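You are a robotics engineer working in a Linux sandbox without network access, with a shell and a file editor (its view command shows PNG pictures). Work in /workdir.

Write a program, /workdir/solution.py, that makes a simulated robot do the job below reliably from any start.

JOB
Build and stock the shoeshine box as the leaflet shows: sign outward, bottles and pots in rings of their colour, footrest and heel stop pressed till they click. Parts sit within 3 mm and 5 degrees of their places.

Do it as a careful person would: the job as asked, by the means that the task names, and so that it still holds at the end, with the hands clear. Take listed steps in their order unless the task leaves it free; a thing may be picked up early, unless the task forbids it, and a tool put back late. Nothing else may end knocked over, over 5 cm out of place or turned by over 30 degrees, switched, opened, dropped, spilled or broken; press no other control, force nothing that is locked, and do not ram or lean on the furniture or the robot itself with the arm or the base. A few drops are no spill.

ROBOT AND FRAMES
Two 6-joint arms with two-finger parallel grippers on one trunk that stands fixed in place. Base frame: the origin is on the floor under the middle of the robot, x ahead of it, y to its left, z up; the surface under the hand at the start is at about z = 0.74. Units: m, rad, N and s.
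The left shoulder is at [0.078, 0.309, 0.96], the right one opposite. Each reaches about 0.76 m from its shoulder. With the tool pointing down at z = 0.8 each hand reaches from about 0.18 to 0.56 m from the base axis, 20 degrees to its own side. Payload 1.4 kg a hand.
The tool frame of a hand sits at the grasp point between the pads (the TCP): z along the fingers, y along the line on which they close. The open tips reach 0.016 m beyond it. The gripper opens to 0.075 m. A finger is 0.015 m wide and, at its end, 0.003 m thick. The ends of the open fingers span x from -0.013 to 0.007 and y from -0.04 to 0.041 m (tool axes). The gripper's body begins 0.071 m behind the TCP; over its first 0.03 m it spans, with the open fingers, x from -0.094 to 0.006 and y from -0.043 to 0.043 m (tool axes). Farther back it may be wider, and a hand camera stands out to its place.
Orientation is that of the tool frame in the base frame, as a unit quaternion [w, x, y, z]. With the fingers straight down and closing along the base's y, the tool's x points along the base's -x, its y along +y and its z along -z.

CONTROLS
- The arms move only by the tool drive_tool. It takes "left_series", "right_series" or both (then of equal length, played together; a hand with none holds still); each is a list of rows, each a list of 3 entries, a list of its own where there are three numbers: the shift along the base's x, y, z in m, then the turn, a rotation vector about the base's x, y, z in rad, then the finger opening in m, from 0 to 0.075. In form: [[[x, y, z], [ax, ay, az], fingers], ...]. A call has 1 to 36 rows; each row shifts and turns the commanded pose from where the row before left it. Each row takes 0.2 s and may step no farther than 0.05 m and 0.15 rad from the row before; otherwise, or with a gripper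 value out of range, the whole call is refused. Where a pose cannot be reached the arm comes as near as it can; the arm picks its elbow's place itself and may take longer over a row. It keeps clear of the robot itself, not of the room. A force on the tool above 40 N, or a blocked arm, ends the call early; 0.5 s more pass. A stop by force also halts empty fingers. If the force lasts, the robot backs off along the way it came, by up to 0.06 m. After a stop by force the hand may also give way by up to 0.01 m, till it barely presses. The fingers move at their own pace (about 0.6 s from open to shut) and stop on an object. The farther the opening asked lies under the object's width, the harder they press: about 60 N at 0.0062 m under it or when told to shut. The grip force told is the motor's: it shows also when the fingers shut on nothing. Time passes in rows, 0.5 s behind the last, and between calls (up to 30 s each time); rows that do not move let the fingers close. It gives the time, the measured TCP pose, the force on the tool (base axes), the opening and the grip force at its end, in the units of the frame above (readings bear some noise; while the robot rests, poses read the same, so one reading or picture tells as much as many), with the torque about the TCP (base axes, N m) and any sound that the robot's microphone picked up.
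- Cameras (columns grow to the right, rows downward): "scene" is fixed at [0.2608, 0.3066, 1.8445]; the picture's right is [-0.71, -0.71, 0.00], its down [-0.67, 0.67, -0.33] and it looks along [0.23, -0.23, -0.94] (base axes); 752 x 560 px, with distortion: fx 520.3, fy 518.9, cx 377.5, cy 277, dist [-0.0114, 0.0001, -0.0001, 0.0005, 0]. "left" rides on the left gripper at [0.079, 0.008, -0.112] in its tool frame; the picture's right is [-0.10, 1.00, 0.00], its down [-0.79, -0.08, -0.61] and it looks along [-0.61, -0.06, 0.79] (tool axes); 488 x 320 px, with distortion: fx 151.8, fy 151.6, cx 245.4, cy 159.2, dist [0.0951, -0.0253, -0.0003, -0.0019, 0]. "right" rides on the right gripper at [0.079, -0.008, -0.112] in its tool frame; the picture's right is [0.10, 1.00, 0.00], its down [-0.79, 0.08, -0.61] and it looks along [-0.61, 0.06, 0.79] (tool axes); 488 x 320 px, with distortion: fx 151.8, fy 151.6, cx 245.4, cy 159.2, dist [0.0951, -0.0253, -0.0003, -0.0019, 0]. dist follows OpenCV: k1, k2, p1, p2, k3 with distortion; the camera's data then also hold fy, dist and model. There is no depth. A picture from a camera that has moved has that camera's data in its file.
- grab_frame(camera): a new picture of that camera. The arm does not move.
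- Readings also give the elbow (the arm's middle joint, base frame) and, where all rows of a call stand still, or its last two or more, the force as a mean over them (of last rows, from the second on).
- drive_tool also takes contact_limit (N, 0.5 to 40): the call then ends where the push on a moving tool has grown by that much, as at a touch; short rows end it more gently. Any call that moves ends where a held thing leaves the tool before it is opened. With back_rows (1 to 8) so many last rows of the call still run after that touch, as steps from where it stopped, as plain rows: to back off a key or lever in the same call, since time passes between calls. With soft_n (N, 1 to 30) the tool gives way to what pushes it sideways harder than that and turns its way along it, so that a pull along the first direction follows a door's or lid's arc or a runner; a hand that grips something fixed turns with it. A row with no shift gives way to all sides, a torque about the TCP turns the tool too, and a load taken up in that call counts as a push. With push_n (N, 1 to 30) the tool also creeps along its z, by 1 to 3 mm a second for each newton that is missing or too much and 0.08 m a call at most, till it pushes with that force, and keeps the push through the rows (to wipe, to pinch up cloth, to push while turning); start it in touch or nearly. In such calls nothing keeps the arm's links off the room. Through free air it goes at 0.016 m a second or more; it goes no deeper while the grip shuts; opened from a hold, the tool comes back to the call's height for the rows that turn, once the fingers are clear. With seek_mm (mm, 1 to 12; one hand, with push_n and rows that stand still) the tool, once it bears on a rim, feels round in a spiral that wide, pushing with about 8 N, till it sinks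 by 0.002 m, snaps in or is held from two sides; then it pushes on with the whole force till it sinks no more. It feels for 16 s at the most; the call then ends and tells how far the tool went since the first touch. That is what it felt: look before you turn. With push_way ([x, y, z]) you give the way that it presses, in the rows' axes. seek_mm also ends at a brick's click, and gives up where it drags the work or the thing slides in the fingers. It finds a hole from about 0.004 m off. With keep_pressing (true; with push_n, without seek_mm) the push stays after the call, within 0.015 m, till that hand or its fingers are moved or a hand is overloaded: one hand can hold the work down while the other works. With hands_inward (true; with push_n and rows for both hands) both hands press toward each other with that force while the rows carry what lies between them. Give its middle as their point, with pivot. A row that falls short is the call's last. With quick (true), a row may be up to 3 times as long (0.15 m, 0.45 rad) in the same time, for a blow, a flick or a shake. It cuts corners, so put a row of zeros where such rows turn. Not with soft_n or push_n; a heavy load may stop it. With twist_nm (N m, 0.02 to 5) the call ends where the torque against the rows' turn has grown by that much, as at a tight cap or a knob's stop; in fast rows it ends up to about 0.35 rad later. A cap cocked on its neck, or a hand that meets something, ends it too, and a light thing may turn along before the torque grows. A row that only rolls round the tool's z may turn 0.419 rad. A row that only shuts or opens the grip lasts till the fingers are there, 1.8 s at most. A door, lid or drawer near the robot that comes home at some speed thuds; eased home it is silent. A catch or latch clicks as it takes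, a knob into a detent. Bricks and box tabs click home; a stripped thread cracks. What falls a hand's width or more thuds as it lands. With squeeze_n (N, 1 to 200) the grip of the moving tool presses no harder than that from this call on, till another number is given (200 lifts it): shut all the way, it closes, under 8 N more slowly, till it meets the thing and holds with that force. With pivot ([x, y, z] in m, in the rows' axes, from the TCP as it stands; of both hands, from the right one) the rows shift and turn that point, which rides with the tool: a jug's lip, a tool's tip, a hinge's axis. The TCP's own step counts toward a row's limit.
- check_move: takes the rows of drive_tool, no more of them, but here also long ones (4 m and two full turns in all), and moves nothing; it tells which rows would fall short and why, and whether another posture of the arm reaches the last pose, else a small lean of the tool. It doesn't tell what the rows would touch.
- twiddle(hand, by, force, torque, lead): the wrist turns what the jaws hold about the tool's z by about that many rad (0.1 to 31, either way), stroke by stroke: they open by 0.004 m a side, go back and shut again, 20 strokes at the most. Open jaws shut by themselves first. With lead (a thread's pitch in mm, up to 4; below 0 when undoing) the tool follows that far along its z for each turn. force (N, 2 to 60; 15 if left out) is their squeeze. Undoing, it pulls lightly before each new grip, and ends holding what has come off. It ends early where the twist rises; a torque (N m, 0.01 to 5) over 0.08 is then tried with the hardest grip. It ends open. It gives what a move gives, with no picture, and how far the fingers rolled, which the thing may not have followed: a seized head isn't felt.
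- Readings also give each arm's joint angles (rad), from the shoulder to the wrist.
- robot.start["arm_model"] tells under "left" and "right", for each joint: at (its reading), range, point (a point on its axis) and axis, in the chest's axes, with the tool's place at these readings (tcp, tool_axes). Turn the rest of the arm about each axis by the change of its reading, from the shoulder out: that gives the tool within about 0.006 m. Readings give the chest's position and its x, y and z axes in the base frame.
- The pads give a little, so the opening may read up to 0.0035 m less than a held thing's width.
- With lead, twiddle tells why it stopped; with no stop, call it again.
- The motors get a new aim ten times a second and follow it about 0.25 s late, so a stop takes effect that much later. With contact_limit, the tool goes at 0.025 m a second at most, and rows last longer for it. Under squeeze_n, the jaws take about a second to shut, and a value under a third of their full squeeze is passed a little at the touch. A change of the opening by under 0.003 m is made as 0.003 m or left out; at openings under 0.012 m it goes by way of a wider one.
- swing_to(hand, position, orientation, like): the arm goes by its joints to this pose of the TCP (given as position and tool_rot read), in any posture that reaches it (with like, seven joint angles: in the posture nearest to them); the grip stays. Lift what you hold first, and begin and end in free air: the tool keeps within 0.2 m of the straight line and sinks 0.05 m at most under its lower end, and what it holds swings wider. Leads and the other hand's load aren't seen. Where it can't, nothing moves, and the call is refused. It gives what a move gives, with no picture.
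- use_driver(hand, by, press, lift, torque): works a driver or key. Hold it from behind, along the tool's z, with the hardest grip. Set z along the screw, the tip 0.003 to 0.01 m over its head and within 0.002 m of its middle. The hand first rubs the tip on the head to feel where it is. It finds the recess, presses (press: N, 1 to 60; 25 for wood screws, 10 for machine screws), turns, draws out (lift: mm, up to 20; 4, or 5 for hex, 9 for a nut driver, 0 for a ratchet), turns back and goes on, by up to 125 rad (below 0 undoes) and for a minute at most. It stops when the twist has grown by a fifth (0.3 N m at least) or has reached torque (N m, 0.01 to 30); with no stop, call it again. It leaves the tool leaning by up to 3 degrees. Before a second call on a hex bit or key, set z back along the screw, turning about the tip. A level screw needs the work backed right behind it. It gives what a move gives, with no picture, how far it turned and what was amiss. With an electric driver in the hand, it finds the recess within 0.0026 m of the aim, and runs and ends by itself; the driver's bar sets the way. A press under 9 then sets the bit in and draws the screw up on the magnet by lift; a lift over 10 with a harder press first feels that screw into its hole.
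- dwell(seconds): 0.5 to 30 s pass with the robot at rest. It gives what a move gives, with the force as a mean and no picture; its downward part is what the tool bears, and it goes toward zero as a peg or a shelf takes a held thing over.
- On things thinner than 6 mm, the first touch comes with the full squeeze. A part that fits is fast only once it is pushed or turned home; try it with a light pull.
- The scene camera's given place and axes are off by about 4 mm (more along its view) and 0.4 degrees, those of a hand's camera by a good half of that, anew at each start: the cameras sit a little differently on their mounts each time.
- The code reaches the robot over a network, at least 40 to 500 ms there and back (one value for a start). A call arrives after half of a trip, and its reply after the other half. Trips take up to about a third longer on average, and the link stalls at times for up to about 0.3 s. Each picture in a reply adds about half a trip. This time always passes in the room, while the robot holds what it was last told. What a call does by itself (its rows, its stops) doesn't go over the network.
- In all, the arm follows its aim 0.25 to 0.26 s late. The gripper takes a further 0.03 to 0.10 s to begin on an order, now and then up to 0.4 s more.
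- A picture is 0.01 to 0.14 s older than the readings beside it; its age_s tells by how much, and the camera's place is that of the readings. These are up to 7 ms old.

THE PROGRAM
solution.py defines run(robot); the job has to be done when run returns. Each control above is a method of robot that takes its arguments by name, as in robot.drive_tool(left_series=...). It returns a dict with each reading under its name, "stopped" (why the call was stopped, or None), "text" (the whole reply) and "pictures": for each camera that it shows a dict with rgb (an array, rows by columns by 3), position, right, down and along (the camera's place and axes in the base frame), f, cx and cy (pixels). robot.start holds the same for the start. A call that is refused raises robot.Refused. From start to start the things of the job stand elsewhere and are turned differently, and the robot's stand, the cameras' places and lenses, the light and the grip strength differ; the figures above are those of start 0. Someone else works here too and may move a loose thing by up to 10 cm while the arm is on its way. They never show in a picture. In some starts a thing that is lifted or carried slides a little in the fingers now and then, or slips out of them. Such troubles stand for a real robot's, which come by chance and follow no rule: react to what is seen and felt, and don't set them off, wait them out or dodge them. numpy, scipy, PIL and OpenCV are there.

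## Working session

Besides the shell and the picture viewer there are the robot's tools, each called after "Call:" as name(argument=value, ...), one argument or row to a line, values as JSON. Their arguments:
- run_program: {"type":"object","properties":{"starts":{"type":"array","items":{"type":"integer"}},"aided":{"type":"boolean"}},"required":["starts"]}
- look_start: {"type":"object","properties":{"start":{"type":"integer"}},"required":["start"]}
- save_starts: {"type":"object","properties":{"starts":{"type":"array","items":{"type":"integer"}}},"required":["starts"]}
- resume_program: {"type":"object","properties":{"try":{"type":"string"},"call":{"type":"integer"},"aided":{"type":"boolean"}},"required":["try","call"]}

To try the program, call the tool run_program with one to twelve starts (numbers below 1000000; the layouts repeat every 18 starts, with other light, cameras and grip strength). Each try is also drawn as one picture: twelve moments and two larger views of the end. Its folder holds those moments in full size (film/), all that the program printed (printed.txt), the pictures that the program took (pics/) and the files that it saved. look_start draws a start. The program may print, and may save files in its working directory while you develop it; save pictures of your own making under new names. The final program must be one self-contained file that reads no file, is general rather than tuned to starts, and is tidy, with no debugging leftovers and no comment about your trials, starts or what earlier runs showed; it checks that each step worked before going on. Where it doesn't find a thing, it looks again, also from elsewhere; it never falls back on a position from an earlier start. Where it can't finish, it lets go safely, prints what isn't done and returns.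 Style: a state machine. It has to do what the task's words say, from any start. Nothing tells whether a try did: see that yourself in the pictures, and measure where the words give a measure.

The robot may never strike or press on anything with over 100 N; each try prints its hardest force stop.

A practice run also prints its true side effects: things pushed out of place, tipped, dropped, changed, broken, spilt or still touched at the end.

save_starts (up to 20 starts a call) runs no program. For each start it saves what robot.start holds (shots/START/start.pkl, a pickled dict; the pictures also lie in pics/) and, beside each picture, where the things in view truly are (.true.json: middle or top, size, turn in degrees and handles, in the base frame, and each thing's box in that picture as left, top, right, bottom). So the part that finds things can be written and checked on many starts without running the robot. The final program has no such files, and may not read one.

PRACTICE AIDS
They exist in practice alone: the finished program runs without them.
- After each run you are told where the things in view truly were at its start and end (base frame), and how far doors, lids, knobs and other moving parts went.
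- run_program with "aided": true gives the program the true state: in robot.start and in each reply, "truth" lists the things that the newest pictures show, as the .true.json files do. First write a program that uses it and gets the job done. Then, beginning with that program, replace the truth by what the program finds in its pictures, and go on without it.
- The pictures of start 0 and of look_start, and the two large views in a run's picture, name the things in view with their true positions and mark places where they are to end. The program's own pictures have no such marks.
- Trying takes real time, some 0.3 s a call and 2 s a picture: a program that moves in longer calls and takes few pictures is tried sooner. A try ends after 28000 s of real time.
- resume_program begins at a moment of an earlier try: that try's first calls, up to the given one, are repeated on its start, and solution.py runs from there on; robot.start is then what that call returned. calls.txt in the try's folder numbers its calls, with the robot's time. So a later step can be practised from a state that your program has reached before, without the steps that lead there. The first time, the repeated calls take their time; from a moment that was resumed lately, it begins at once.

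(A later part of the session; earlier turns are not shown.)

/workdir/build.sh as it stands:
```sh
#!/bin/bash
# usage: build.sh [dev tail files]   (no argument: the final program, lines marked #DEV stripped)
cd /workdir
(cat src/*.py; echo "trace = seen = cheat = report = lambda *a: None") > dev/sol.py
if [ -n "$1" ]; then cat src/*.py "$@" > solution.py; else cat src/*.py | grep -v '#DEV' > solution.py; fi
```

View /workdir/v/a.png

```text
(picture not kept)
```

```bash
cd /workdir && ./build.sh && cmp solution.py /tmp/final_045.py && python -m py_compile solution.py && awk 'length>100' solution.py | wc -l; grep -nE "trace|cheat|report\(|seen\(|open\(|pickle|\.dbg|\.scores" solution.py; sed -n 1,32p solution.py
```

```text
0
760:        unsure = np.sqrt(np.trace(doubt[:3, :3]))
1269:            cost = norm(error - part @ step) ** 2 + 0.5 * np.trace(part @ jitter @ part.T)
1714:        second_order = np.trace(self.belief.doubt(camera.against(self.ground))[3:, 3:])
1754:        if not fit.sure and (gains[0] > 16 or np.trace(doubt[:3, :3]) > (2 * pixel) ** 2):
1860:        unsure = max(np.trace(self.belief.doubt(view.viewpoint.jacobian(place[:3, 3])[:3]))
"""Builds and stocks the shoeshine box.

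Models of the parts are fitted to the pictures.  A Kalman filter holds the places of the
parts together with the errors of the arms and cameras, a planner picks grasps that reach
and keep clear, and a state machine takes the parts through the leaflet's steps.
"""
import collections
import contextlib
import dataclasses
import enum
import functools
import itertools

import cv2
import numpy as np
from scipy.linalg import block_diag
from scipy.ndimage import maximum_filter1d
from scipy.spatial import ConvexHull, KDTree
from scipy.spatial.transform import Rotation

MM = 0.001
DEG = np.pi / 180
TABLE_Z = 0.74
EX, EY, EZ = np.eye(3)


# ---------------------------------------------------------------------------- geometry

def rot(vector):
    return Rotation.from_rotvec(vector).as_matrix()
```

Call:
run_program(
  starts=[139,140,141,142,143,144,145,146,147,148,149,150],
)

```text
start 139: the program ran to its end; ended at 1384 s after 735 calls; force stops 0; side effects: none; picture: runs/046_start139/film.png
truly, at the start (base frame, m): box frame middle [0.447, 0.016, 0.811], turned 89.0 degrees; sign panel middle [0.505, 0.335, 0.765], turned -90.0 degrees; long panel middle [0.585, 0.335, 0.765], turned -90.0 degrees; end panel middle [0.545, 0.41, 0.765], turned -90.0 degrees; end panel middle [0.545, 0.26, 0.765], turned -90.0 degrees; brown dye bottle middle [0.547, -0.266, 0.787], turned -89.0 degrees; black dye bottle middle [0.507, -0.16, 0.787], turned -57.0 degrees; white dye bottle middle [0.434, -0.31, 0.787], turned 112.0 degrees; round dauber middle [0.386, -0.158, 0.788], turned -81.0 degrees; round dauber middle [0.356, -0.327, 0.788], turned -80.0 degrees; black cream pot middle [0.59, -0.135, 0.777], turned -133.0 degrees; red cream pot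 middle [0.561, -0.395, 0.777], turned 177.0 degrees; brown cream pot middle [0.48, -0.247, 0.777], turned -33.0 degrees; well deck middle [0.355, 0.335, 0.76], turned -90.0 degrees; buffing brush middle [0.415, -0.458, 0.755], turned 60.0 degrees; pillar middle [0.361, -0.236, 0.775], turned -43.0 degrees
truly, at the end (base frame, m): box frame middle [0.447, 0.017, 0.811], turned 89.0 degrees; long panel middle [0.377, 0.019, 0.773], turned -91.0 degrees; end panel middle [0.445, -0.102, 0.773], turned -1.0 degrees; end panel middle [0.448, 0.134, 0.773], turned -1.0 degrees; brown dye bottle middle [0.492, -0.067, 0.799], turned -104.0 degrees; black dye bottle middle [0.492, -0.02, 0.799], turned -47.0 degrees; white dye bottle middle [0.492, 0.026, 0.799], turned -158.0 degrees; round dauber middle [0.492, 0.07, 0.8], turned -30.0 degrees; round dauber middle [0.493, 0.109, 0.8], turned -80.0 degrees; black cream pot middle [0.402, -0.045, 0.789], turned -167.0 degrees; red cream pot middle [0.402, 0.017, 0.789], turned -123.0 degrees; brown cream pot middle [0.403, 0.078, 0.789], turned -4.0 degrees; well deck middle [0.447, 0.017, 0.798], turned 89.0 degrees; buffing brush middle [0.446, 0.016, 0.812], turned 89.0 degrees; pillar middle [0.445, -0.069, 0.837], turned -40.0 degrees; pillar middle [0.448, 0.101, 0.837], turned 136.0 degrees
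The box is built and stocked.

start 140: the program ran to its end; ended at 1741 s after 740 calls; force stops 0; side effects: none; picture: runs/046_start140/film.png
truly, at the start (base frame, m): box frame middle [0.414, 0.027, 0.811], turned -100.0 degrees; sign panel middle [0.455, 0.335, 0.765], turned -90.0 degrees; long panel middle [0.535, 0.335, 0.765], turned -90.0 degrees; end panel middle [0.495, 0.41, 0.765], turned -90.0 degrees; end panel middle [0.495, 0.26, 0.765], turned -90.0 degrees; brown dye bottle middle [0.366, -0.224, 0.787], turned -170.0 degrees; black dye bottle middle [0.209, -0.318, 0.787], turned 180.0 degrees; white dye bottle middle [0.584, -0.176, 0.787], turned 28.0 degrees; round dauber middle [0.475, -0.19, 0.788], turned -168.0 degrees; round dauber middle [0.42, -0.187, 0.788], turned 49.0 degrees; black cream pot middle [0.565, 0.099, 0.777], turned -102.0 degrees; red cream pot middle [0.376, -0.32, 0.777], turned -166.0 degrees; brown cream pot middle [0.455, -0.363, 0.777], turned 70.0 degrees; well deck middle [0.305, 0.335, 0.76], turned -90.0 degrees; buffing brush middle [0.244, -0.154, 0.755], turned -132.0 degrees; pillar middle [0.556, -0.395, 0.775], turned -81.0 degrees
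truly, at the end (base frame, m): box frame middle [0.414, 0.027, 0.811], turned -100.0 degrees; sign panel middle [0.345, 0.04, 0.773], turned -100.0 degrees; end panel middle [0.435, 0.143, 0.773], turned 169.0 degrees; end panel middle [0.394, -0.089, 0.773], turned -10.0 degrees; brown dye bottle middle [0.382, 0.114, 0.799], turned 171.0 degrees; black dye bottle middle [0.374, 0.069, 0.799], turned -131.0 degrees; white dye bottle middle [0.367, 0.026, 0.799], turned 106.0 degrees; round dauber middle [0.352, -0.057, 0.8], turned -105.0 degrees; round dauber middle [0.358, -0.018, 0.8], turned 98.0 degrees; black cream pot middle [0.466, 0.081, 0.789], turned -110.0 degrees; red cream pot middle [0.456, 0.02, 0.789], turned -155.0 degrees; brown cream pot middle [0.446, -0.043, 0.789], turned 138.0 degrees; well deck middle [0.414, 0.027, 0.798], turned -100.0 degrees; buffing brush middle [0.414, 0.027, 0.812], turned -99.0 degrees; pillar middle [0.399, -0.056, 0.837], turned -19.0 degrees; pillar middle [0.429, 0.111, 0.837], turned -44.0 degrees
The box is built and stocked.

start 141: the program ran to its end; ended at 1680 s after 791 calls; force stops 0; side effects: none; picture: runs/046_start141/film.png
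truly, at the start (base frame, m): box frame middle [0.554, 0.016, 0.811], turned 86.0 degrees; sign panel middle [0.505, 0.335, 0.765], turned -90.0 degrees; long panel middle [0.585, 0.335, 0.765], turned -90.0 degrees; end panel middle [0.545, 0.41, 0.765], turned -90.0 degrees; end panel middle [0.545, 0.26, 0.765], turned -90.0 degrees; brown dye bottle middle [0.299, -0.418, 0.787], turned 17.0 degrees; black dye bottle middle [0.257, -0.153, 0.787], turned 31.0 degrees; white dye bottle middle [0.428, -0.353, 0.787], turned -83.0 degrees; round dauber middle [0.394, -0.175, 0.788], turned -26.0 degrees; round dauber middle [0.224, 0.044, 0.788], turned -127.0 degrees; black cream pot middle [0.446, -0.46, 0.777], turned 47.0 degrees; red cream pot middle [0.672, -0.247, 0.777], turned -87.0 degrees; brown cream pot middle [0.3, -0.062, 0.777], turned 120.0 degrees; well deck middle [0.355, 0.335, 0.76], turned -90.0 degrees; buffing brush middle [0.344, -0.325, 0.755], turned -20.0 degrees; pillar middle [0.489, -0.157, 0.775], turned 178.0 degrees
truly, at the end (base frame, m): box frame middle [0.516, 0.031, 0.811], turned 96.0 degrees; long panel middle [0.445, 0.024, 0.773], turned 96.0 degrees; end panel middle [0.528, -0.086, 0.773], turned -174.0 degrees; end panel middle [0.503, 0.149, 0.773], turned 6.0 degrees; brown dye bottle middle [0.569, -0.046, 0.799], turned 40.0 degrees; black dye bottle middle [0.565, 0.0, 0.799], turned -19.0 degrees; white dye bottle middle [0.559, 0.045, 0.799], turned -33.0 degrees; round dauber middle [0.554, 0.089, 0.8], turned 7.0 degrees; round dauber middle [0.55, 0.127, 0.8], turned -7.0 degrees; black cream pot middle [0.477, -0.036, 0.789], turned 29.0 degrees; red cream pot middle [0.471, 0.026, 0.789], turned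 -75.0 degrees; brown cream pot middle [0.464, 0.087, 0.789], turned 140.0 degrees; well deck middle [0.515, 0.03, 0.798], turned 96.0 degrees; buffing brush middle [0.516, 0.03, 0.812], turned -84.0 degrees; pillar middle [0.506, 0.115, 0.837], turned -158.0 degrees; pillar middle [0.524, -0.053, 0.837], turned -116.0 degrees
The box is built and stocked.

start 142: the program ran to its end; ended at 1385 s after 720 calls; force stops 0; side effects: none; picture: runs/046_start142/film.png
truly, at the start (base frame, m): box frame middle [0.423, -0.02, 0.811], turned 99.0 degrees; sign panel middle [0.455, 0.285, 0.765], turned -90.0 degrees; long panel middle [0.535, 0.285, 0.765], turned -90.0 degrees; end panel middle [0.495, 0.36, 0.765], turned -90.0 degrees; end panel middle [0.495, 0.21, 0.765], turned -90.0 degrees; brown dye bottle middle [0.267, -0.269, 0.787], turned -2.0 degrees; black dye bottle middle [0.275, -0.366, 0.787], turned -32.0 degrees; white dye bottle middle [0.572, -0.273, 0.787], turned -37.0 degrees; round dauber middle [0.439, -0.32, 0.788], turned -106.0 degrees; round dauber middle [0.667, -0.386, 0.788], turned 156.0 degrees; black cream pot middle [0.388, -0.266, 0.777], turned 7.0 degrees; red cream pot middle [0.422, -0.485, 0.777], turned 64.0 degrees; brown cream pot middle [0.413, -0.405, 0.777], turned -6.0 degrees; well deck middle [0.305, 0.285, 0.76], turned -90.0 degrees; buffing brush middle [0.342, -0.359, 0.755], turned -92.0 degrees; pillar middle [0.453, -0.22, 0.775], turned 177.0 degrees
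truly, at the end (base frame, m): box frame middle [0.423, -0.019, 0.811], turned 99.0 degrees; long panel middle [0.353, -0.03, 0.773], turned -81.0 degrees; end panel middle [0.441, -0.136, 0.773], turned -171.0 degrees; brown dye bottle middle [0.481, -0.094, 0.799], turned 11.0 degrees; black dye bottle middle [0.473, -0.047, 0.799], turned 66.0 degrees; white dye bottle middle [0.466, -0.003, 0.799], turned -2.0 degrees; round dauber middle [0.46, 0.04, 0.8], turned -64.0 degrees; round dauber middle [0.454, 0.077, 0.8], turned -99.0 degrees; black cream pot middle [0.388, -0.087, 0.789], turned 160.0 degrees; red cream pot middle [0.38, -0.027, 0.789], turned 158.0 degrees; brown cream pot middle [0.369, 0.035, 0.789], turned 34.0 degrees; well deck middle [0.422, -0.02, 0.798], turned 99.0 degrees; buffing brush middle [0.421, -0.02, 0.812], turned 99.0 degrees; pillar middle [0.436, -0.104, 0.837], turned -158.0 degrees; pillar middle [0.41, 0.064, 0.837], turned 150.0 degrees; footrest middle [0.423, -0.018, 0.881], turned 99.0 degrees
The box is built and stocked.

start 143: the program ran to its end; ended at 1709 s after 775 calls; force stops 0; side effects: none; picture: runs/046_start143/film.png
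truly, at the start (base frame, m): box frame middle [0.39, 0.105, 0.811], turned -94.0 degrees; sign panel middle [0.455, 0.435, 0.765], turned -90.0 degrees; long panel middle [0.535, 0.435, 0.765], turned -90.0 degrees; end panel middle [0.495, 0.51, 0.765], turned -90.0 degrees; end panel middle [0.495, 0.36, 0.765], turned -90.0 degrees; brown dye bottle middle [0.303, -0.07, 0.787], turned 20.0 degrees; black dye bottle middle [0.529, -0.132, 0.787], turned -167.0 degrees; white dye bottle middle [0.293, -0.13, 0.787], turned 27.0 degrees; round dauber middle [0.531, 0.069, 0.788], turned 143.0 degrees; round dauber middle [0.362, -0.202, 0.788], turned -18.0 degrees; black cream pot middle [0.612, -0.143, 0.777], turned -87.0 degrees; red cream pot middle [0.557, 0.174, 0.777], turned 69.0 degrees; brown cream pot middle [0.299, -0.216, 0.777], turned -42.0 degrees; well deck middle [0.305, 0.435, 0.76], turned -90.0 degrees; buffing brush middle [0.421, -0.288, 0.755], turned 0.0 degrees; pillar middle [0.424, -0.369, 0.775], turned -145.0 degrees
truly, at the end (base frame, m): box frame middle [0.39, 0.105, 0.811], turned -94.0 degrees; sign panel middle [0.32, 0.111, 0.773], turned -94.0 degrees; end panel middle [0.382, -0.012, 0.773], turned 177.0 degrees; end panel middle [0.399, 0.223, 0.773], turned 176.0 degrees; brown dye bottle middle [0.348, 0.19, 0.799], turned 74.0 degrees; black dye bottle middle [0.346, 0.144, 0.799], turned -135.0 degrees; white dye bottle middle [0.343, 0.099, 0.799], turned -180.0 degrees; round dauber middle [0.336, 0.017, 0.8], turned 103.0 degrees; round dauber middle [0.341, 0.053, 0.8], turned 30.0 degrees; black cream pot middle [0.438, 0.164, 0.789], turned -16.0 degrees; red cream pot middle [0.434, 0.103, 0.789], turned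 52.0 degrees; brown cream pot middle [0.43, 0.04, 0.789], turned -8.0 degrees; well deck middle [0.39, 0.105, 0.798], turned -94.0 degrees; buffing brush middle [0.39, 0.105, 0.812], turned 85.0 degrees; pillar middle [0.385, 0.021, 0.837], turned -94.0 degrees; pillar middle [0.395, 0.19, 0.837], turned 69.0 degrees
The box is built and stocked.

start 144: the program ran to its end; ended at 1480 s after 683 calls; force stops 0; side effects: none; picture: runs/046_start144/film.png
truly, at the start (base frame, m): box frame middle [0.447, 0.077, 0.811], turned -91.0 degrees; sign panel middle [0.505, 0.385, 0.765], turned -90.0 degrees; long panel middle [0.585, 0.385, 0.765], turned -90.0 degrees; end panel middle [0.545, 0.46, 0.765], turned -90.0 degrees; end panel middle [0.545, 0.31, 0.765], turned -90.0 degrees; brown dye bottle middle [0.271, -0.144, 0.787], turned 157.0 degrees; black dye bottle middle [0.331, -0.167, 0.787], turned -107.0 degrees; white dye bottle middle [0.302, -0.08, 0.787], turned -134.0 degrees; round dauber middle [0.652, -0.294, 0.788], turned -134.0 degrees; round dauber middle [0.704, -0.097, 0.788], turned -81.0 degrees; black cream pot middle [0.392, -0.232, 0.777], turned -29.0 degrees; red cream pot middle [0.473, -0.27, 0.777], turned 34.0 degrees; brown cream pot middle [0.537, -0.399, 0.777], turned 5.0 degrees; well deck middle [0.355, 0.385, 0.76], turned -90.0 degrees; buffing brush middle [0.293, -0.266, 0.755], turned -131.0 degrees; pillar middle [0.594, -0.008, 0.775], turned -72.0 degrees
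truly, at the end (base frame, m): box frame middle [0.447, 0.077, 0.811], turned -91.0 degrees; sign panel middle [0.377, 0.078, 0.773], turned -91.0 degrees; end panel middle [0.444, -0.041, 0.773], turned 179.0 degrees; end panel middle [0.449, 0.194, 0.773], turned 179.0 degrees; brown dye bottle middle [0.403, 0.161, 0.799], turned -134.0 degrees; black dye bottle middle [0.402, 0.114, 0.799], turned -127.0 degrees; white dye bottle middle [0.4, 0.068, 0.799], turned -164.0 degrees; round dauber middle [0.399, 0.024, 0.8], turned -113.0 degrees; round dauber middle [0.398, -0.014, 0.8], turned -66.0 degrees; black cream pot middle [0.492, 0.139, 0.789], turned 88.0 degrees; red cream pot middle [0.49, 0.076, 0.789], turned 61.0 degrees; brown cream pot middle [0.488, 0.014, 0.789], turned 46.0 degrees; well deck middle [0.446, 0.077, 0.798], turned -91.0 degrees; buffing brush middle [0.448, 0.076, 0.812], turned -91.0 degrees; pillar middle [0.445, -0.008, 0.837], turned -23.0 degrees; pillar middle [0.448, 0.161, 0.837], turned -102.0 degrees
The box is built and stocked.

start 145: the program ran to its end; ended at 1285 s after 667 calls; force stops 0; side effects: none; picture: runs/046_start145/film.png
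truly, at the start (base frame, m): box frame middle [0.393, 0.065, 0.811], turned -89.0 degrees; sign panel middle [0.455, 0.385, 0.765], turned -90.0 degrees; long panel middle [0.535, 0.385, 0.765], turned -90.0 degrees; end panel middle [0.495, 0.46, 0.765], turned -90.0 degrees; end panel middle [0.495, 0.31, 0.765], turned -90.0 degrees; brown dye bottle middle [0.283, -0.4, 0.787], turned -58.0 degrees; black dye bottle middle [0.36, -0.351, 0.787], turned 110.0 degrees; white dye bottle middle [0.285, -0.22, 0.787], turned 39.0 degrees; round dauber middle [0.553, -0.026, 0.788], turned 133.0 degrees; round dauber middle [0.513, -0.112, 0.788], turned 156.0 degrees; black cream pot middle [0.543, 0.086, 0.777], turned 22.0 degrees; red cream pot middle [0.491, -0.194, 0.777], turned 101.0 degrees; brown cream pot middle [0.406, -0.164, 0.777], turned -91.0 degrees; well deck middle [0.305, 0.385, 0.76], turned -90.0 degrees; buffing brush middle [0.518, -0.374, 0.755], turned 172.0 degrees; pillar middle [0.34, -0.293, 0.775], turned -98.0 degrees
truly, at the end (base frame, m): box frame middle [0.392, 0.065, 0.811], turned -88.0 degrees; sign panel middle [0.322, 0.064, 0.773], turned -88.0 degrees; end panel middle [0.395, -0.053, 0.773], turned -178.0 degrees; end panel middle [0.388, 0.183, 0.773], turned -179.0 degrees; brown dye bottle middle [0.343, 0.146, 0.799], turned -30.0 degrees; black dye bottle middle [0.345, 0.099, 0.799], turned -149.0 degrees; white dye bottle middle [0.346, 0.053, 0.799], turned 87.0 degrees; round dauber middle [0.348, -0.03, 0.8], turned -174.0 degrees; round dauber middle [0.346, 0.008, 0.8], turned -148.0 degrees; black cream pot middle [0.433, 0.128, 0.789], turned 22.0 degrees; red cream pot middle [0.435, 0.065, 0.789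], turned 132.0 degrees; brown cream pot middle [0.437, 0.004, 0.789], turned -62.0 degrees; well deck middle [0.392, 0.064, 0.798], turned -88.0 degrees; buffing brush middle [0.392, 0.064, 0.812], turned -87.0 degrees; pillar middle [0.39, 0.149, 0.837], turned -100.0 degrees; pillar middle [0.395, -0.021, 0.837], turned -16.0 degrees
The box is built and stocked.

start 146: the program ran to its end; ended at 1317 s after 658 calls; force stops 0; side effects: none; picture: runs/046_start146/film.png
truly, at the start (base frame, m): box frame middle [0.456, 0.15, 0.811], turned -92.0 degrees; sign panel middle [0.505, 0.485, 0.765], turned -90.0 degrees; long panel middle [0.585, 0.485, 0.765], turned -90.0 degrees; end panel middle [0.545, 0.56, 0.765], turned -90.0 degrees; end panel middle [0.545, 0.41, 0.765], turned -90.0 degrees; brown dye bottle middle [0.253, -0.146, 0.787], turned 98.0 degrees; black dye bottle middle [0.484, -0.125, 0.787], turned -121.0 degrees; white dye bottle middle [0.315, -0.105, 0.787], turned 24.0 degrees; round dauber middle [0.281, -0.007, 0.788], turned -26.0 degrees; round dauber middle [0.377, -0.031, 0.788], turned 121.0 degrees; black cream pot middle [0.597, 0.298, 0.777], turned -81.0 degrees; red cream pot middle [0.415, -0.103, 0.777], turned 144.0 degrees; brown cream pot middle [0.637, -0.196, 0.777], turned 170.0 degrees; well deck middle [0.355, 0.485, 0.76], turned -90.0 degrees; buffing brush middle [0.289, -0.307, 0.755], turned 82.0 degrees; pillar middle [0.623, 0.16, 0.775], turned 55.0 degrees
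truly, at the end (base frame, m): box frame middle [0.456, 0.15, 0.811], turned -92.0 degrees; sign panel middle [0.386, 0.153, 0.773], turned -92.0 degrees; end panel middle [0.451, 0.032, 0.773], turned 178.0 degrees; end panel middle [0.46, 0.268, 0.773], turned -3.0 degrees; brown dye bottle middle [0.412, 0.233, 0.799], turned 151.0 degrees; black dye bottle middle [0.411, 0.186, 0.799], turned -56.0 degrees; white dye bottle middle [0.409, 0.14, 0.799], turned 70.0 degrees; round dauber middle [0.405, 0.058, 0.8], turned -52.0 degrees; round dauber middle [0.408, 0.097, 0.8], turned 104.0 degrees; black cream pot middle [0.501, 0.21, 0.789], turned -107.0 degrees; red cream pot middle [0.499, 0.148, 0.789], turned 172.0 degrees; brown cream pot middle [0.497, 0.085, 0.789], turned 168.0 degrees; well deck middle [0.456, 0.149, 0.798], turned -92.0 degrees; buffing brush middle [0.456, 0.149, 0.812], turned 88.0 degrees; pillar middle [0.452, 0.065, 0.837], turned 74.0 degrees; pillar middle [0.459, 0.235, 0.837], turned -21.0 degrees
The box is built and stocked.

start 147: the program ran to its end; ended at 1580 s after 756 calls; force stops 0; side effects: none; picture: runs/046_start147/film.png
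truly, at the start (base frame, m): box frame middle [0.441, 0.057, 0.811], turned -88.0 degrees; sign panel middle [0.505, 0.385, 0.765], turned -90.0 degrees; long panel middle [0.585, 0.385, 0.765], turned -90.0 degrees; end panel middle [0.545, 0.46, 0.765], turned -90.0 degrees; end panel middle [0.545, 0.31, 0.765], turned -90.0 degrees; brown dye bottle middle [0.271, -0.213, 0.787], turned 166.0 degrees; black dye bottle middle [0.264, -0.316, 0.787], turned -80.0 degrees; white dye bottle middle [0.484, -0.263, 0.787], turned 19.0 degrees; round dauber middle [0.529, -0.124, 0.788], turned -137.0 degrees; round dauber middle [0.309, -0.141, 0.788], turned 25.0 degrees; black cream pot middle [0.332, -0.3, 0.777], turned -93.0 degrees; red cream pot middle [0.646, -0.197, 0.777], turned 150.0 degrees; brown cream pot middle [0.619, -0.039, 0.777], turned 103.0 degrees; well deck middle [0.355, 0.385, 0.76], turned -90.0 degrees; buffing brush middle [0.393, -0.234, 0.755], turned 83.0 degrees; pillar middle [0.785, -0.135, 0.775], turned 57.0 degrees
truly, at the end (base frame, m): box frame middle [0.441, 0.057, 0.811], turned -89.0 degrees; sign panel middle [0.371, 0.056, 0.773], turned -89.0 degrees; end panel middle [0.443, -0.06, 0.773], turned -179.0 degrees; brown dye bottle middle [0.394, 0.139, 0.799], turned -114.0 degrees; black dye bottle middle [0.395, 0.092, 0.799], turned -22.0 degrees; white dye bottle middle [0.395, 0.046, 0.799], turned 82.0 degrees; round dauber middle [0.396, -0.036, 0.8], turned -143.0 degrees; round dauber middle [0.395, 0.003, 0.8], turned 46.0 degrees; black cream pot middle [0.483, 0.12, 0.789], turned -80.0 degrees; red cream pot middle [0.485, 0.058, 0.789], turned 176.0 degrees; brown cream pot middle [0.486, -0.004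, 0.789], turned 60.0 degrees; well deck middle [0.44, 0.057, 0.798], turned -89.0 degrees; buffing brush middle [0.441, 0.057, 0.812], turned 92.0 degrees; pillar middle [0.444, -0.028, 0.837], turned 71.0 degrees; pillar middle [0.439, 0.142, 0.837], turned -133.0 degrees; footrest middle [0.441, 0.056, 0.881], turned -89.0 degrees
The box is built and stocked.

start 148: the program ran to its end; ended at 1437 s after 749 calls; force stops 0; side effects: none; picture: runs/046_start148/film.png
truly, at the start (base frame, m): box frame middle [0.495, 0.078, 0.811], turned -95.0 degrees; sign panel middle [0.505, 0.385, 0.765], turned -90.0 degrees; long panel middle [0.585, 0.385, 0.765], turned -90.0 degrees; end panel middle [0.545, 0.46, 0.765], turned -90.0 degrees; end panel middle [0.545, 0.31, 0.765], turned -90.0 degrees; brown dye bottle middle [0.338, -0.212, 0.787], turned 97.0 degrees; black dye bottle middle [0.322, -0.267, 0.787], turned -154.0 degrees; white dye bottle middle [0.281, -0.167, 0.787], turned 153.0 degrees; round dauber middle [0.584, -0.357, 0.788], turned -3.0 degrees; round dauber middle [0.387, -0.228, 0.788], turned -110.0 degrees; black cream pot middle [0.602, -0.201, 0.777], turned -130.0 degrees; red cream pot middle [0.503, -0.124, 0.777], turned 114.0 degrees; brown cream pot middle [0.53, -0.4, 0.777], turned 173.0 degrees; well deck middle [0.355, 0.385, 0.76], turned -90.0 degrees; buffing brush middle [0.418, -0.345, 0.755], turned -6.0 degrees; pillar middle [0.635, 0.244, 0.775], turned -20.0 degrees
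truly, at the end (base frame, m): box frame middle [0.496, 0.079, 0.811], turned -96.0 degrees; sign panel middle [0.426, 0.087, 0.773], turned -96.0 degrees; end panel middle [0.483, -0.038, 0.773], turned 174.0 degrees; end panel middle [0.509, 0.196, 0.773], turned 174.0 degrees; brown dye bottle middle [0.458, 0.165, 0.799], turned 140.0 degrees; black dye bottle middle [0.454, 0.12, 0.799], turned -109.0 degrees; white dye bottle middle [0.448, 0.074, 0.799], turned 126.0 degrees; round dauber middle [0.439, -0.007, 0.8], turned -8.0 degrees; round dauber middle [0.443, 0.03, 0.8], turned -48.0 degrees; black cream pot middle [0.545, 0.134, 0.789], turned -107.0 degrees; red cream pot middle [0.54, 0.073, 0.789], turned 141.0 degrees; brown cream pot middle [0.531, 0.013, 0.789], turned -164.0 degrees; well deck middle [0.496, 0.079, 0.798], turned -96.0 degrees; buffing brush middle [0.496, 0.078, 0.812], turned 83.0 degrees; pillar middle [0.506, 0.163, 0.837], turned -82.0 degrees; pillar middle [0.487, -0.006, 0.837], turned 82.0 degrees
The box is built and stocked.

start 149: the program ran to its end; ended at 1503 s after 723 calls; force stops 0; side effects: none; picture: runs/046_start149/film.png
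truly, at the start (base frame, m): box frame middle [0.486, 0.185, 0.811], turned -84.0 degrees; sign panel middle [0.555, 0.485, 0.765], turned -90.0 degrees; long panel middle [0.635, 0.485, 0.765], turned -90.0 degrees; end panel middle [0.595, 0.56, 0.765], turned -90.0 degrees; end panel middle [0.595, 0.41, 0.765], turned -90.0 degrees; brown dye bottle middle [0.488, -0.174, 0.787], turned -83.0 degrees; black dye bottle middle [0.629, 0.023, 0.787], turned 47.0 degrees; white dye bottle middle [0.577, 0.007, 0.787], turned 90.0 degrees; round dauber middle [0.379, -0.026, 0.788], turned 107.0 degrees; round dauber middle [0.505, 0.006, 0.788], turned -64.0 degrees; black cream pot middle [0.652, -0.249, 0.777], turned 15.0 degrees; red cream pot middle [0.425, -0.172, 0.777], turned 134.0 degrees; brown cream pot middle [0.419, -0.244, 0.777], turned 156.0 degrees; well deck middle [0.405, 0.485, 0.76], turned -90.0 degrees; buffing brush middle [0.524, -0.109, 0.755], turned -8.0 degrees; pillar middle [0.316, -0.006, 0.775], turned -107.0 degrees
truly, at the end (base frame, m): box frame middle [0.486, 0.185, 0.811], turned -84.0 degrees; sign panel middle [0.416, 0.179, 0.773], turned -84.0 degrees; end panel middle [0.497, 0.068, 0.773], turned -174.0 degrees; end panel middle [0.474, 0.302, 0.773], turned 6.0 degrees; brown dye bottle middle [0.432, 0.262, 0.799], turned -61.0 degrees; black dye bottle middle [0.437, 0.216, 0.799], turned 63.0 degrees; white dye bottle middle [0.442, 0.172, 0.799], turned 110.0 degrees; round dauber middle [0.445, 0.127, 0.8], turned 109.0 degrees; round dauber middle [0.448, 0.089, 0.8], turned -87.0 degrees; black cream pot middle [0.523, 0.251, 0.789], turned 66.0 degrees; red cream pot middle [0.529, 0.19, 0.789], turned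 -176.0 degrees; brown cream pot middle [0.535, 0.129, 0.789], turned 125.0 degrees; well deck middle [0.485, 0.186, 0.798], turned -84.0 degrees; buffing brush middle [0.485, 0.186, 0.812], turned -85.0 degrees; pillar middle [0.477, 0.271, 0.837], turned -33.0 degrees; pillar middle [0.494, 0.101, 0.837], turned 134.0 degrees
The box is built and stocked.

start 150: the program ran to its end; ended at 1430 s after 703 calls; force stops 0; side effects: none; picture: runs/046_start150/film.png
truly, at the start (base frame, m): box frame middle [0.447, 0.137, 0.811], turned -89.0 degrees; sign panel middle [0.505, 0.435, 0.765], turned -90.0 degrees; long panel middle [0.585, 0.435, 0.765], turned -90.0 degrees; end panel middle [0.545, 0.51, 0.765], turned -90.0 degrees; end panel middle [0.545, 0.36, 0.765], turned -90.0 degrees; brown dye bottle middle [0.317, -0.144, 0.787], turned -80.0 degrees; black dye bottle middle [0.451, -0.329, 0.787], turned -51.0 degrees; white dye bottle middle [0.45, -0.188, 0.787], turned -10.0 degrees; round dauber middle [0.53, -0.065, 0.788], turned 33.0 degrees; round dauber middle [0.636, -0.176, 0.788], turned 82.0 degrees; black cream pot middle [0.55, -0.319, 0.777], turned 178.0 degrees; red cream pot middle [0.585, 0.094, 0.777], turned -11.0 degrees; brown cream pot middle [0.633, -0.029, 0.777], turned -7.0 degrees; well deck middle [0.355, 0.435, 0.76], turned -90.0 degrees; buffing brush middle [0.334, -0.281, 0.755], turned -164.0 degrees; pillar middle [0.286, -0.051, 0.775], turned -20.0 degrees
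truly, at the end (base frame, m): box frame middle [0.447, 0.137, 0.811], turned -90.0 degrees; sign panel middle [0.377, 0.138, 0.773], turned -90.0 degrees; end panel middle [0.448, 0.02, 0.773], turned -180.0 degrees; brown dye bottle middle [0.399, 0.219, 0.799], turned -31.0 degrees; black dye bottle middle [0.4, 0.173, 0.799], turned 8.0 degrees; white dye bottle middle [0.401, 0.126, 0.799], turned 4.0 degrees; round dauber middle [0.4, 0.083, 0.8], turned 78.0 degrees; round dauber middle [0.401, 0.043, 0.8], turned 142.0 degrees; black cream pot middle [0.489, 0.199, 0.789], turned -139.0 degrees; red cream pot middle [0.49, 0.138, 0.789], turned 5.0 degrees; brown cream pot middle [0.49, 0.076, 0.789], turned -82.0 degrees; well deck middle [0.447, 0.137, 0.798], turned -90.0 degrees; buffing brush middle [0.447, 0.136, 0.812], turned -88.0 degrees; pillar middle [0.446, 0.222, 0.837], turned -4.0 degrees; pillar middle [0.447, 0.052, 0.837], turned -72.0 degrees; footrest middle [0.447, 0.136, 0.881], turned -90.0 degrees
The box is built and stocked.
```

```bash
cd /workdir && cmp solution.py /tmp/final_045.py && echo same && ls runs | grep '^046' ; cd /workdir/dev && cat endv.py && python endv.py 046; cd /workdir; for d in runs/046_*; do echo "$d dwell=$(grep -c dwell $d/calls.txt) swing=$(grep -c swing_to $d/calls.txt) calls=$(wc -l < $d/calls.txt)"; done
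```

```text
same
046_start139
046_start140
046_start141
046_start142
046_start143
046_start144
046_start145
046_start146
046_start147
046_start148
046_start149
046_start150
# the last two pictures of each try, cropped round the box
import cv2,numpy as np,glob,sys,re
ims=[]
for r in sorted(glob.glob(f'/workdir/runs/{sys.argv[1]}_*')):
    fs=sorted(glob.glob(r+'/pics/*.png'),key=lambda f:int(f.split('/')[-1].split('_')[0]))[-2:]
    for f in fs:
        im=cv2.imread(f)[::-1,::-1].copy(); g=im.astype(float)+10
        red=cv2.GaussianBlur(((g[...,2]/g[...,1]>2.0)&(g[...,0]/g[...,1]>.8)).astype(np.float32),(0,0),6)
        y,x=np.unravel_index(red.argmax(),red.shape) if red.max()>.1 else (200,244)
        x,y=int(np.clip(x,125,488-125)),int(np.clip(y,100,220))
        c=im[y-100:y+100,x-125:x+125].copy(); cv2.putText(c,r.split('start')[-1],(3,14),0,0.5,(0,255,255),1); ims.append(c)
ims+=[ims[0]*0]*(-len(ims)%6)
cv2.imwrite('/workdir/v/a.png',np.vstack([np.hstack(ims[i:i+6]) for i in range(0,len(ims),6)]))
runs/046_start139 dwell=1 swing=1 calls=735
runs/046_start140 dwell=0 swing=0 calls=740
runs/046_start141 dwell=0 swing=0 calls=791
runs/046_start142 dwell=0 swing=0 calls=720
runs/046_start143 dwell=2 swing=2 calls=775
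runs/046_start144 dwell=0 swing=0 calls=683
runs/046_start145 dwell=0 swing=0 calls=667
runs/046_start146 dwell=0 swing=0 calls=658
runs/046_start147 dwell=1 swing=0 calls=756
runs/046_start148 dwell=0 swing=0 calls=749
runs/046_start149 dwell=0 swing=0 calls=723
runs/046_start150 dwell=0 swing=0 calls=703
```

View /workdir/v/a.png

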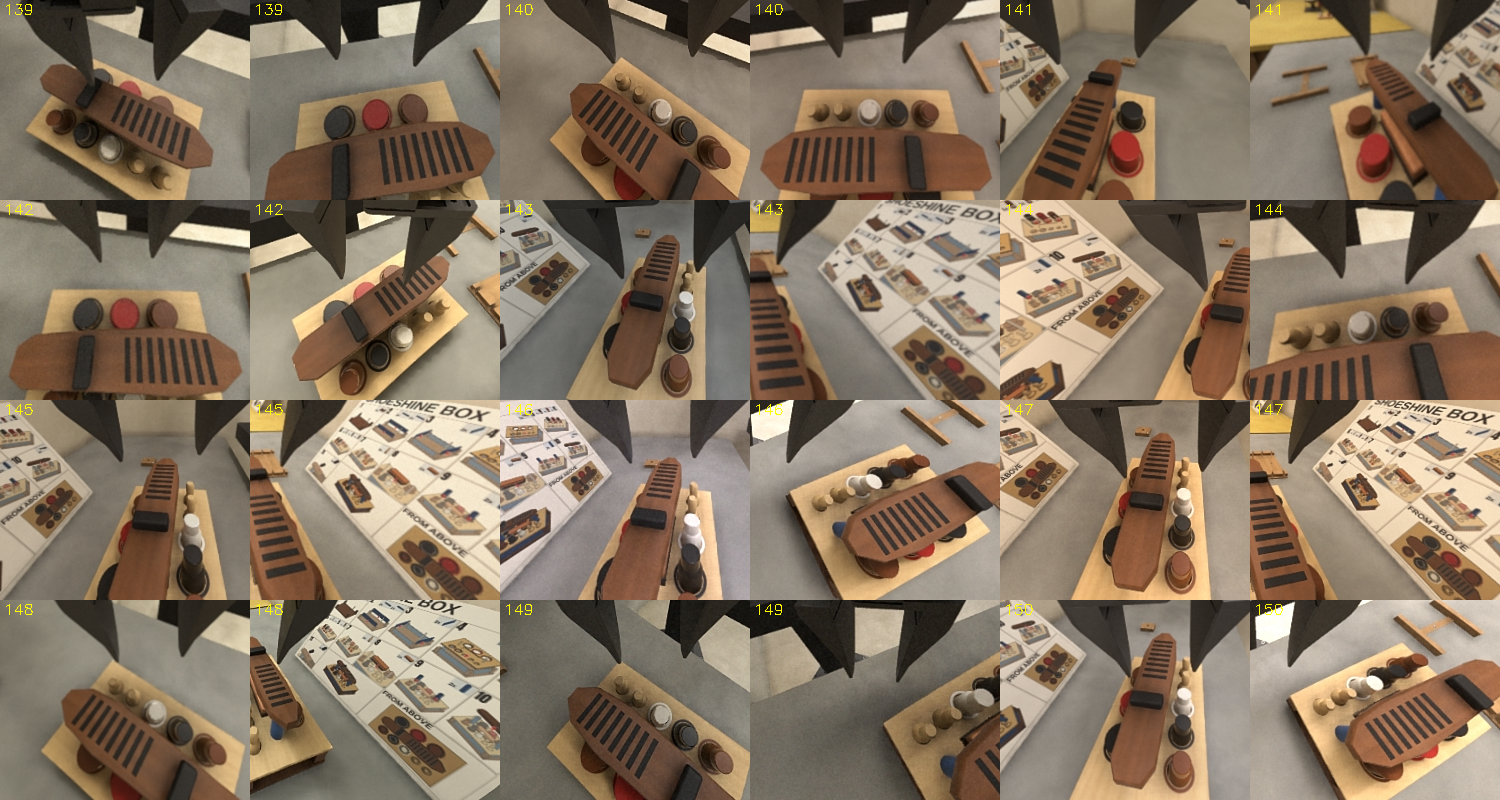

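```bash
cd /workdir; for s in 139 143 147; do echo "== $s"; grep -n -B8 -A4 dwell runs/046_start$s/calls.txt | cut -c1-220; cat runs/046_start$s/printed.txt; done; ls runs/046_start139; ls runs/046_start139/film; wc solution.py
```

```text
== 139
421-421 823.6 s drive_tool
422-422 824.3 s drive_tool
423-423 824.4 s grab_frame
424-424 827.7 s drive_tool
425-425 827.8 s grab_frame
426-426 829.0 s drive_tool
427-427 829.1 s grab_frame
428-428 832.4 s drive_tool
429:429 834.4 s dwell
430-430 835.2 s swing_to
431-431 836.0 s drive_tool
432-432 836.1 s grab_frame
433-433 837.4 s grab_frame
The box is built and stocked.
== 143
27-27 98.8 s grab_frame
28-28 102.5 s drive_tool
29-29 102.8 s grab_frame
30-30 105.1 s drive_tool
31-31 105.4 s grab_frame
32-32 112.5 s drive_tool
33-33 112.9 s grab_frame
34-34 119.8 s drive_tool
35:35 122.1 s dwell
36-36 123.2 s drive_tool
37-37 127.0 s drive_tool
38-38 127.3 s grab_frame
39-39 130.4 s swing_to
--
439-439 990.7 s grab_frame
440-440 994.1 s drive_tool
441-441 994.5 s grab_frame
442-442 997.0 s drive_tool
443-443 997.3 s grab_frame
444-444 999.3 s drive_tool
445-445 999.7 s grab_frame
446-446 1003.3 s drive_tool
447:447 1005.7 s dwell
448-448 1006.8 s swing_to
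449-449 1007.9 s drive_tool
450-450 1008.3 s grab_frame
451-451 1020.3 s drive_tool
The box is built and stocked.
== 147
84-84 237.5 s grab_frame
85-85 249.9 s drive_tool
86-86 258.0 s drive_tool
87-87 261.0 s drive_tool
88-88 261.9 s drive_tool
89-89 262.2 s grab_frame
90-90 265.6 s drive_tool
91-91 265.8 s grab_frame
92:92 268.7 s dwell
93-93 277.0 s drive_tool
94-94 278.0 s drive_tool
95-95 278.2 s grab_frame
96-96 282.1 s drive_tool
The box is built and stocked.
calls.txt
film
film.png
pics
printed.txt
solution.py
00_0s.png
01_41s.png
02_103s.png
03_169s.png
04_244s.png
05_360s.png
06_446s.png
07_629s.png
08_839s.png
09_1093s.png
10_1214s.png
11_1384s.png
  2865  15715 138164 solution.py
```

```bash
cd /workdir; ls runs/046_start139/pics | head -5; cat > /tmp/rv.py <<'E'
import cv2,numpy as np,glob
rows=[]
for s,c in ((139,429),(143,35),(143,447),(147,92)):
    r=f'/workdir/runs/046_start{s}'
    calls=[l.split() for l in open(r+'/calls.txt')]
    grabs=[int(l[0]) for l in calls if l and l[-1]=='grab_frame']
    fs=sorted(glob.glob(r+'/pics/*.png'),key=lambda f:int(f.split('/')[-1].split('_')[0]))
    print(s,len(grabs),len(fs),fs[0].split('/')[-1],fs[3].split('/')[-1],fs[-1].split('/')[-1])
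    off=len(fs)-len(grabs)
    k=sum(g<c for g in grabs)+off
    ims=[]
    for f in fs[k-2:k+2]:
        im=cv2.resize(cv2.imread(f),(440,290)); cv2.putText(im,f'{s} '+f.split('/')[-1],(3,14),0,0.5,(0,255,255),1); ims.append(im)
    rows.append(np.hstack(ims))
cv2.imwrite('/workdir/v/b.png',np.vstack(rows))
E
python /tmp/rv.py; grep -n "dwell" -B25 -A30 solution.py | sed -n 1,110p
```

```text
000_left.json
000_left.png
000_right.json
000_right.png
000_scene.json
139 369 372 000_scene.png 004_right.png 784_right.png
143 403 406 000_scene.png 004_right.png 830_right.png
143 403 406 000_scene.png 004_right.png 830_right.png
147 390 393 000_scene.png 004_right.png 807_right.png
1595-        newest = max((each.reply for each in self.arms), key=lambda reply: reply["time_s"])
1596-        for each in self.arms:
1597-            if each.reply is not newest:
1598-                each.note(newest)
1599-        view = self._add_view(self.robot.grab_frame(camera=name)["pictures"][name], arm)
1600-        for each in self.arms:
1601-            if each.held:
1602-                self.belief.loosen(each.held, each.held.slack / 30 ** 2)
1603-        for thing in self.known(self.things["leaflet"], self.things["battens"]):
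1604-            self.track(view, thing)
1605-        for thing in view.fits:
1606-            self._count_miss(view, thing)
1607-        return view
1608-
1609-    def _count_miss(self, view, thing):
1610-        """Notes whether a view bears out the place of a thing, with all that has been put on it."""
1611-        fits = [fit for each in self.family(thing) if (fit := view.fits[each])]
1612-        shown = sum(fit.shown for fit in fits if (fit.sure if thing.name == "frame" else fit.good))
1613-        amiss = sum(fit.shown for fit in fits if fit.amiss)
1614-        if shown > amiss:
1615-            thing.misses, thing.last_seen = 0, view.number
1616-        elif amiss > 0.5 and thing.parent is self.ground:
1617-            thing.misses += thing.name not in ("rack", "block")
1618-
1619-    def wait(self, seconds):
1620:        reply = self.robot.dwell(seconds=seconds)
1621-        for arm in self.arms:
1622-            arm.note(reply)
1623-
1624-    def confirm(self, arm, thing):
1625-        """Takes a look, and tells whether the thing is still where it is thought to be."""
1626-        view = self.look(arm)
1627-        if (fit := view.fits[thing]) and (fit.amiss or self._lies_reversed(thing, view)):
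1628-            thing.misses += 2
1629-        return not thing.lost
1630-
1631-    def _lies_reversed(self, thing, view):
1632-        """Whether a thing lies on its side and points the other way than is thought."""
1633-        reverse = end_for_end(thing.shape, thing.pose)
1634-        return (abs(thing.pose[2, 2]) < 0.5 and self._merit(thing, reverse, [view])
1635-                > self._merit(thing, thing.pose, [view]) + 0.03)
1636-
1637-    def find_again(self, thing, least=SURE_FIND):
1638-        """Searches the views that were taken since a thing was last seen."""
1639-        views = [view for view in self.views if view.number > thing.last_seen]
1640-        return thing.known and not thing.lost or bool(views) and self.search(thing, views, least)
1641-
1642-    def forget(self):
1643-        """Starts afresh, with nothing known of the things or of the arms' errors."""
1644-        self.views.clear()
1645-        for thing in self.things.values():
1646-            thing.known = False
1647-        for node, (local, doubt) in self.mounts.items():
1648-            node.reset(node.parent, node.parent.pose @ local, doubt)
1649-        for arm in self.arms:
1650-            self.belief.loosen(arm, np.diag(ERROR_SPREADS.ravel() ** 2), keep=0.0)
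```

View /workdir/v/b.png

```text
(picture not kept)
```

```bash
cd /workdir; for d in runs/04[0-5]_*; do grep -H -i -E "left the|slip|leaves the" $d/printed.txt | cut -c1-200; done | head -40; echo; grep -n "RECOVER" -B3 runs/045_*/printed.txt | cut -c1-220 | head -60
```

```text
(no output)
```

```bash
cd /workdir; cat > /tmp/rv2.py <<'E'
import cv2,numpy as np,glob
rows=[]
for s,a,b in ((139,469,520),(143,491,545)):
    r=f'/workdir/runs/046_start{s}'
    fs=sorted(glob.glob(r+'/pics/*.png'),key=lambda f:int(f.split('/')[-1].split('_')[0]))
    fs=[f for f in fs if a<=int(f.split('/')[-1].split('_')[0])<=b]
    fs=[fs[i] for i in np.linspace(0,len(fs)-1,10).astype(int)]
    ims=[]
    for f in fs:
        im=cv2.resize(cv2.imread(f),(360,236)); cv2.putText(im,f'{s} '+f.split('/')[-1],(3,14),0,0.5,(0,255,255),1); ims.append(im)
    rows+= [np.hstack(ims[:5]),np.hstack(ims[5:])]
cv2.imwrite('/workdir/v/b.png',np.vstack(rows))
E
python /tmp/rv2.py
```

```text
(no output)
```

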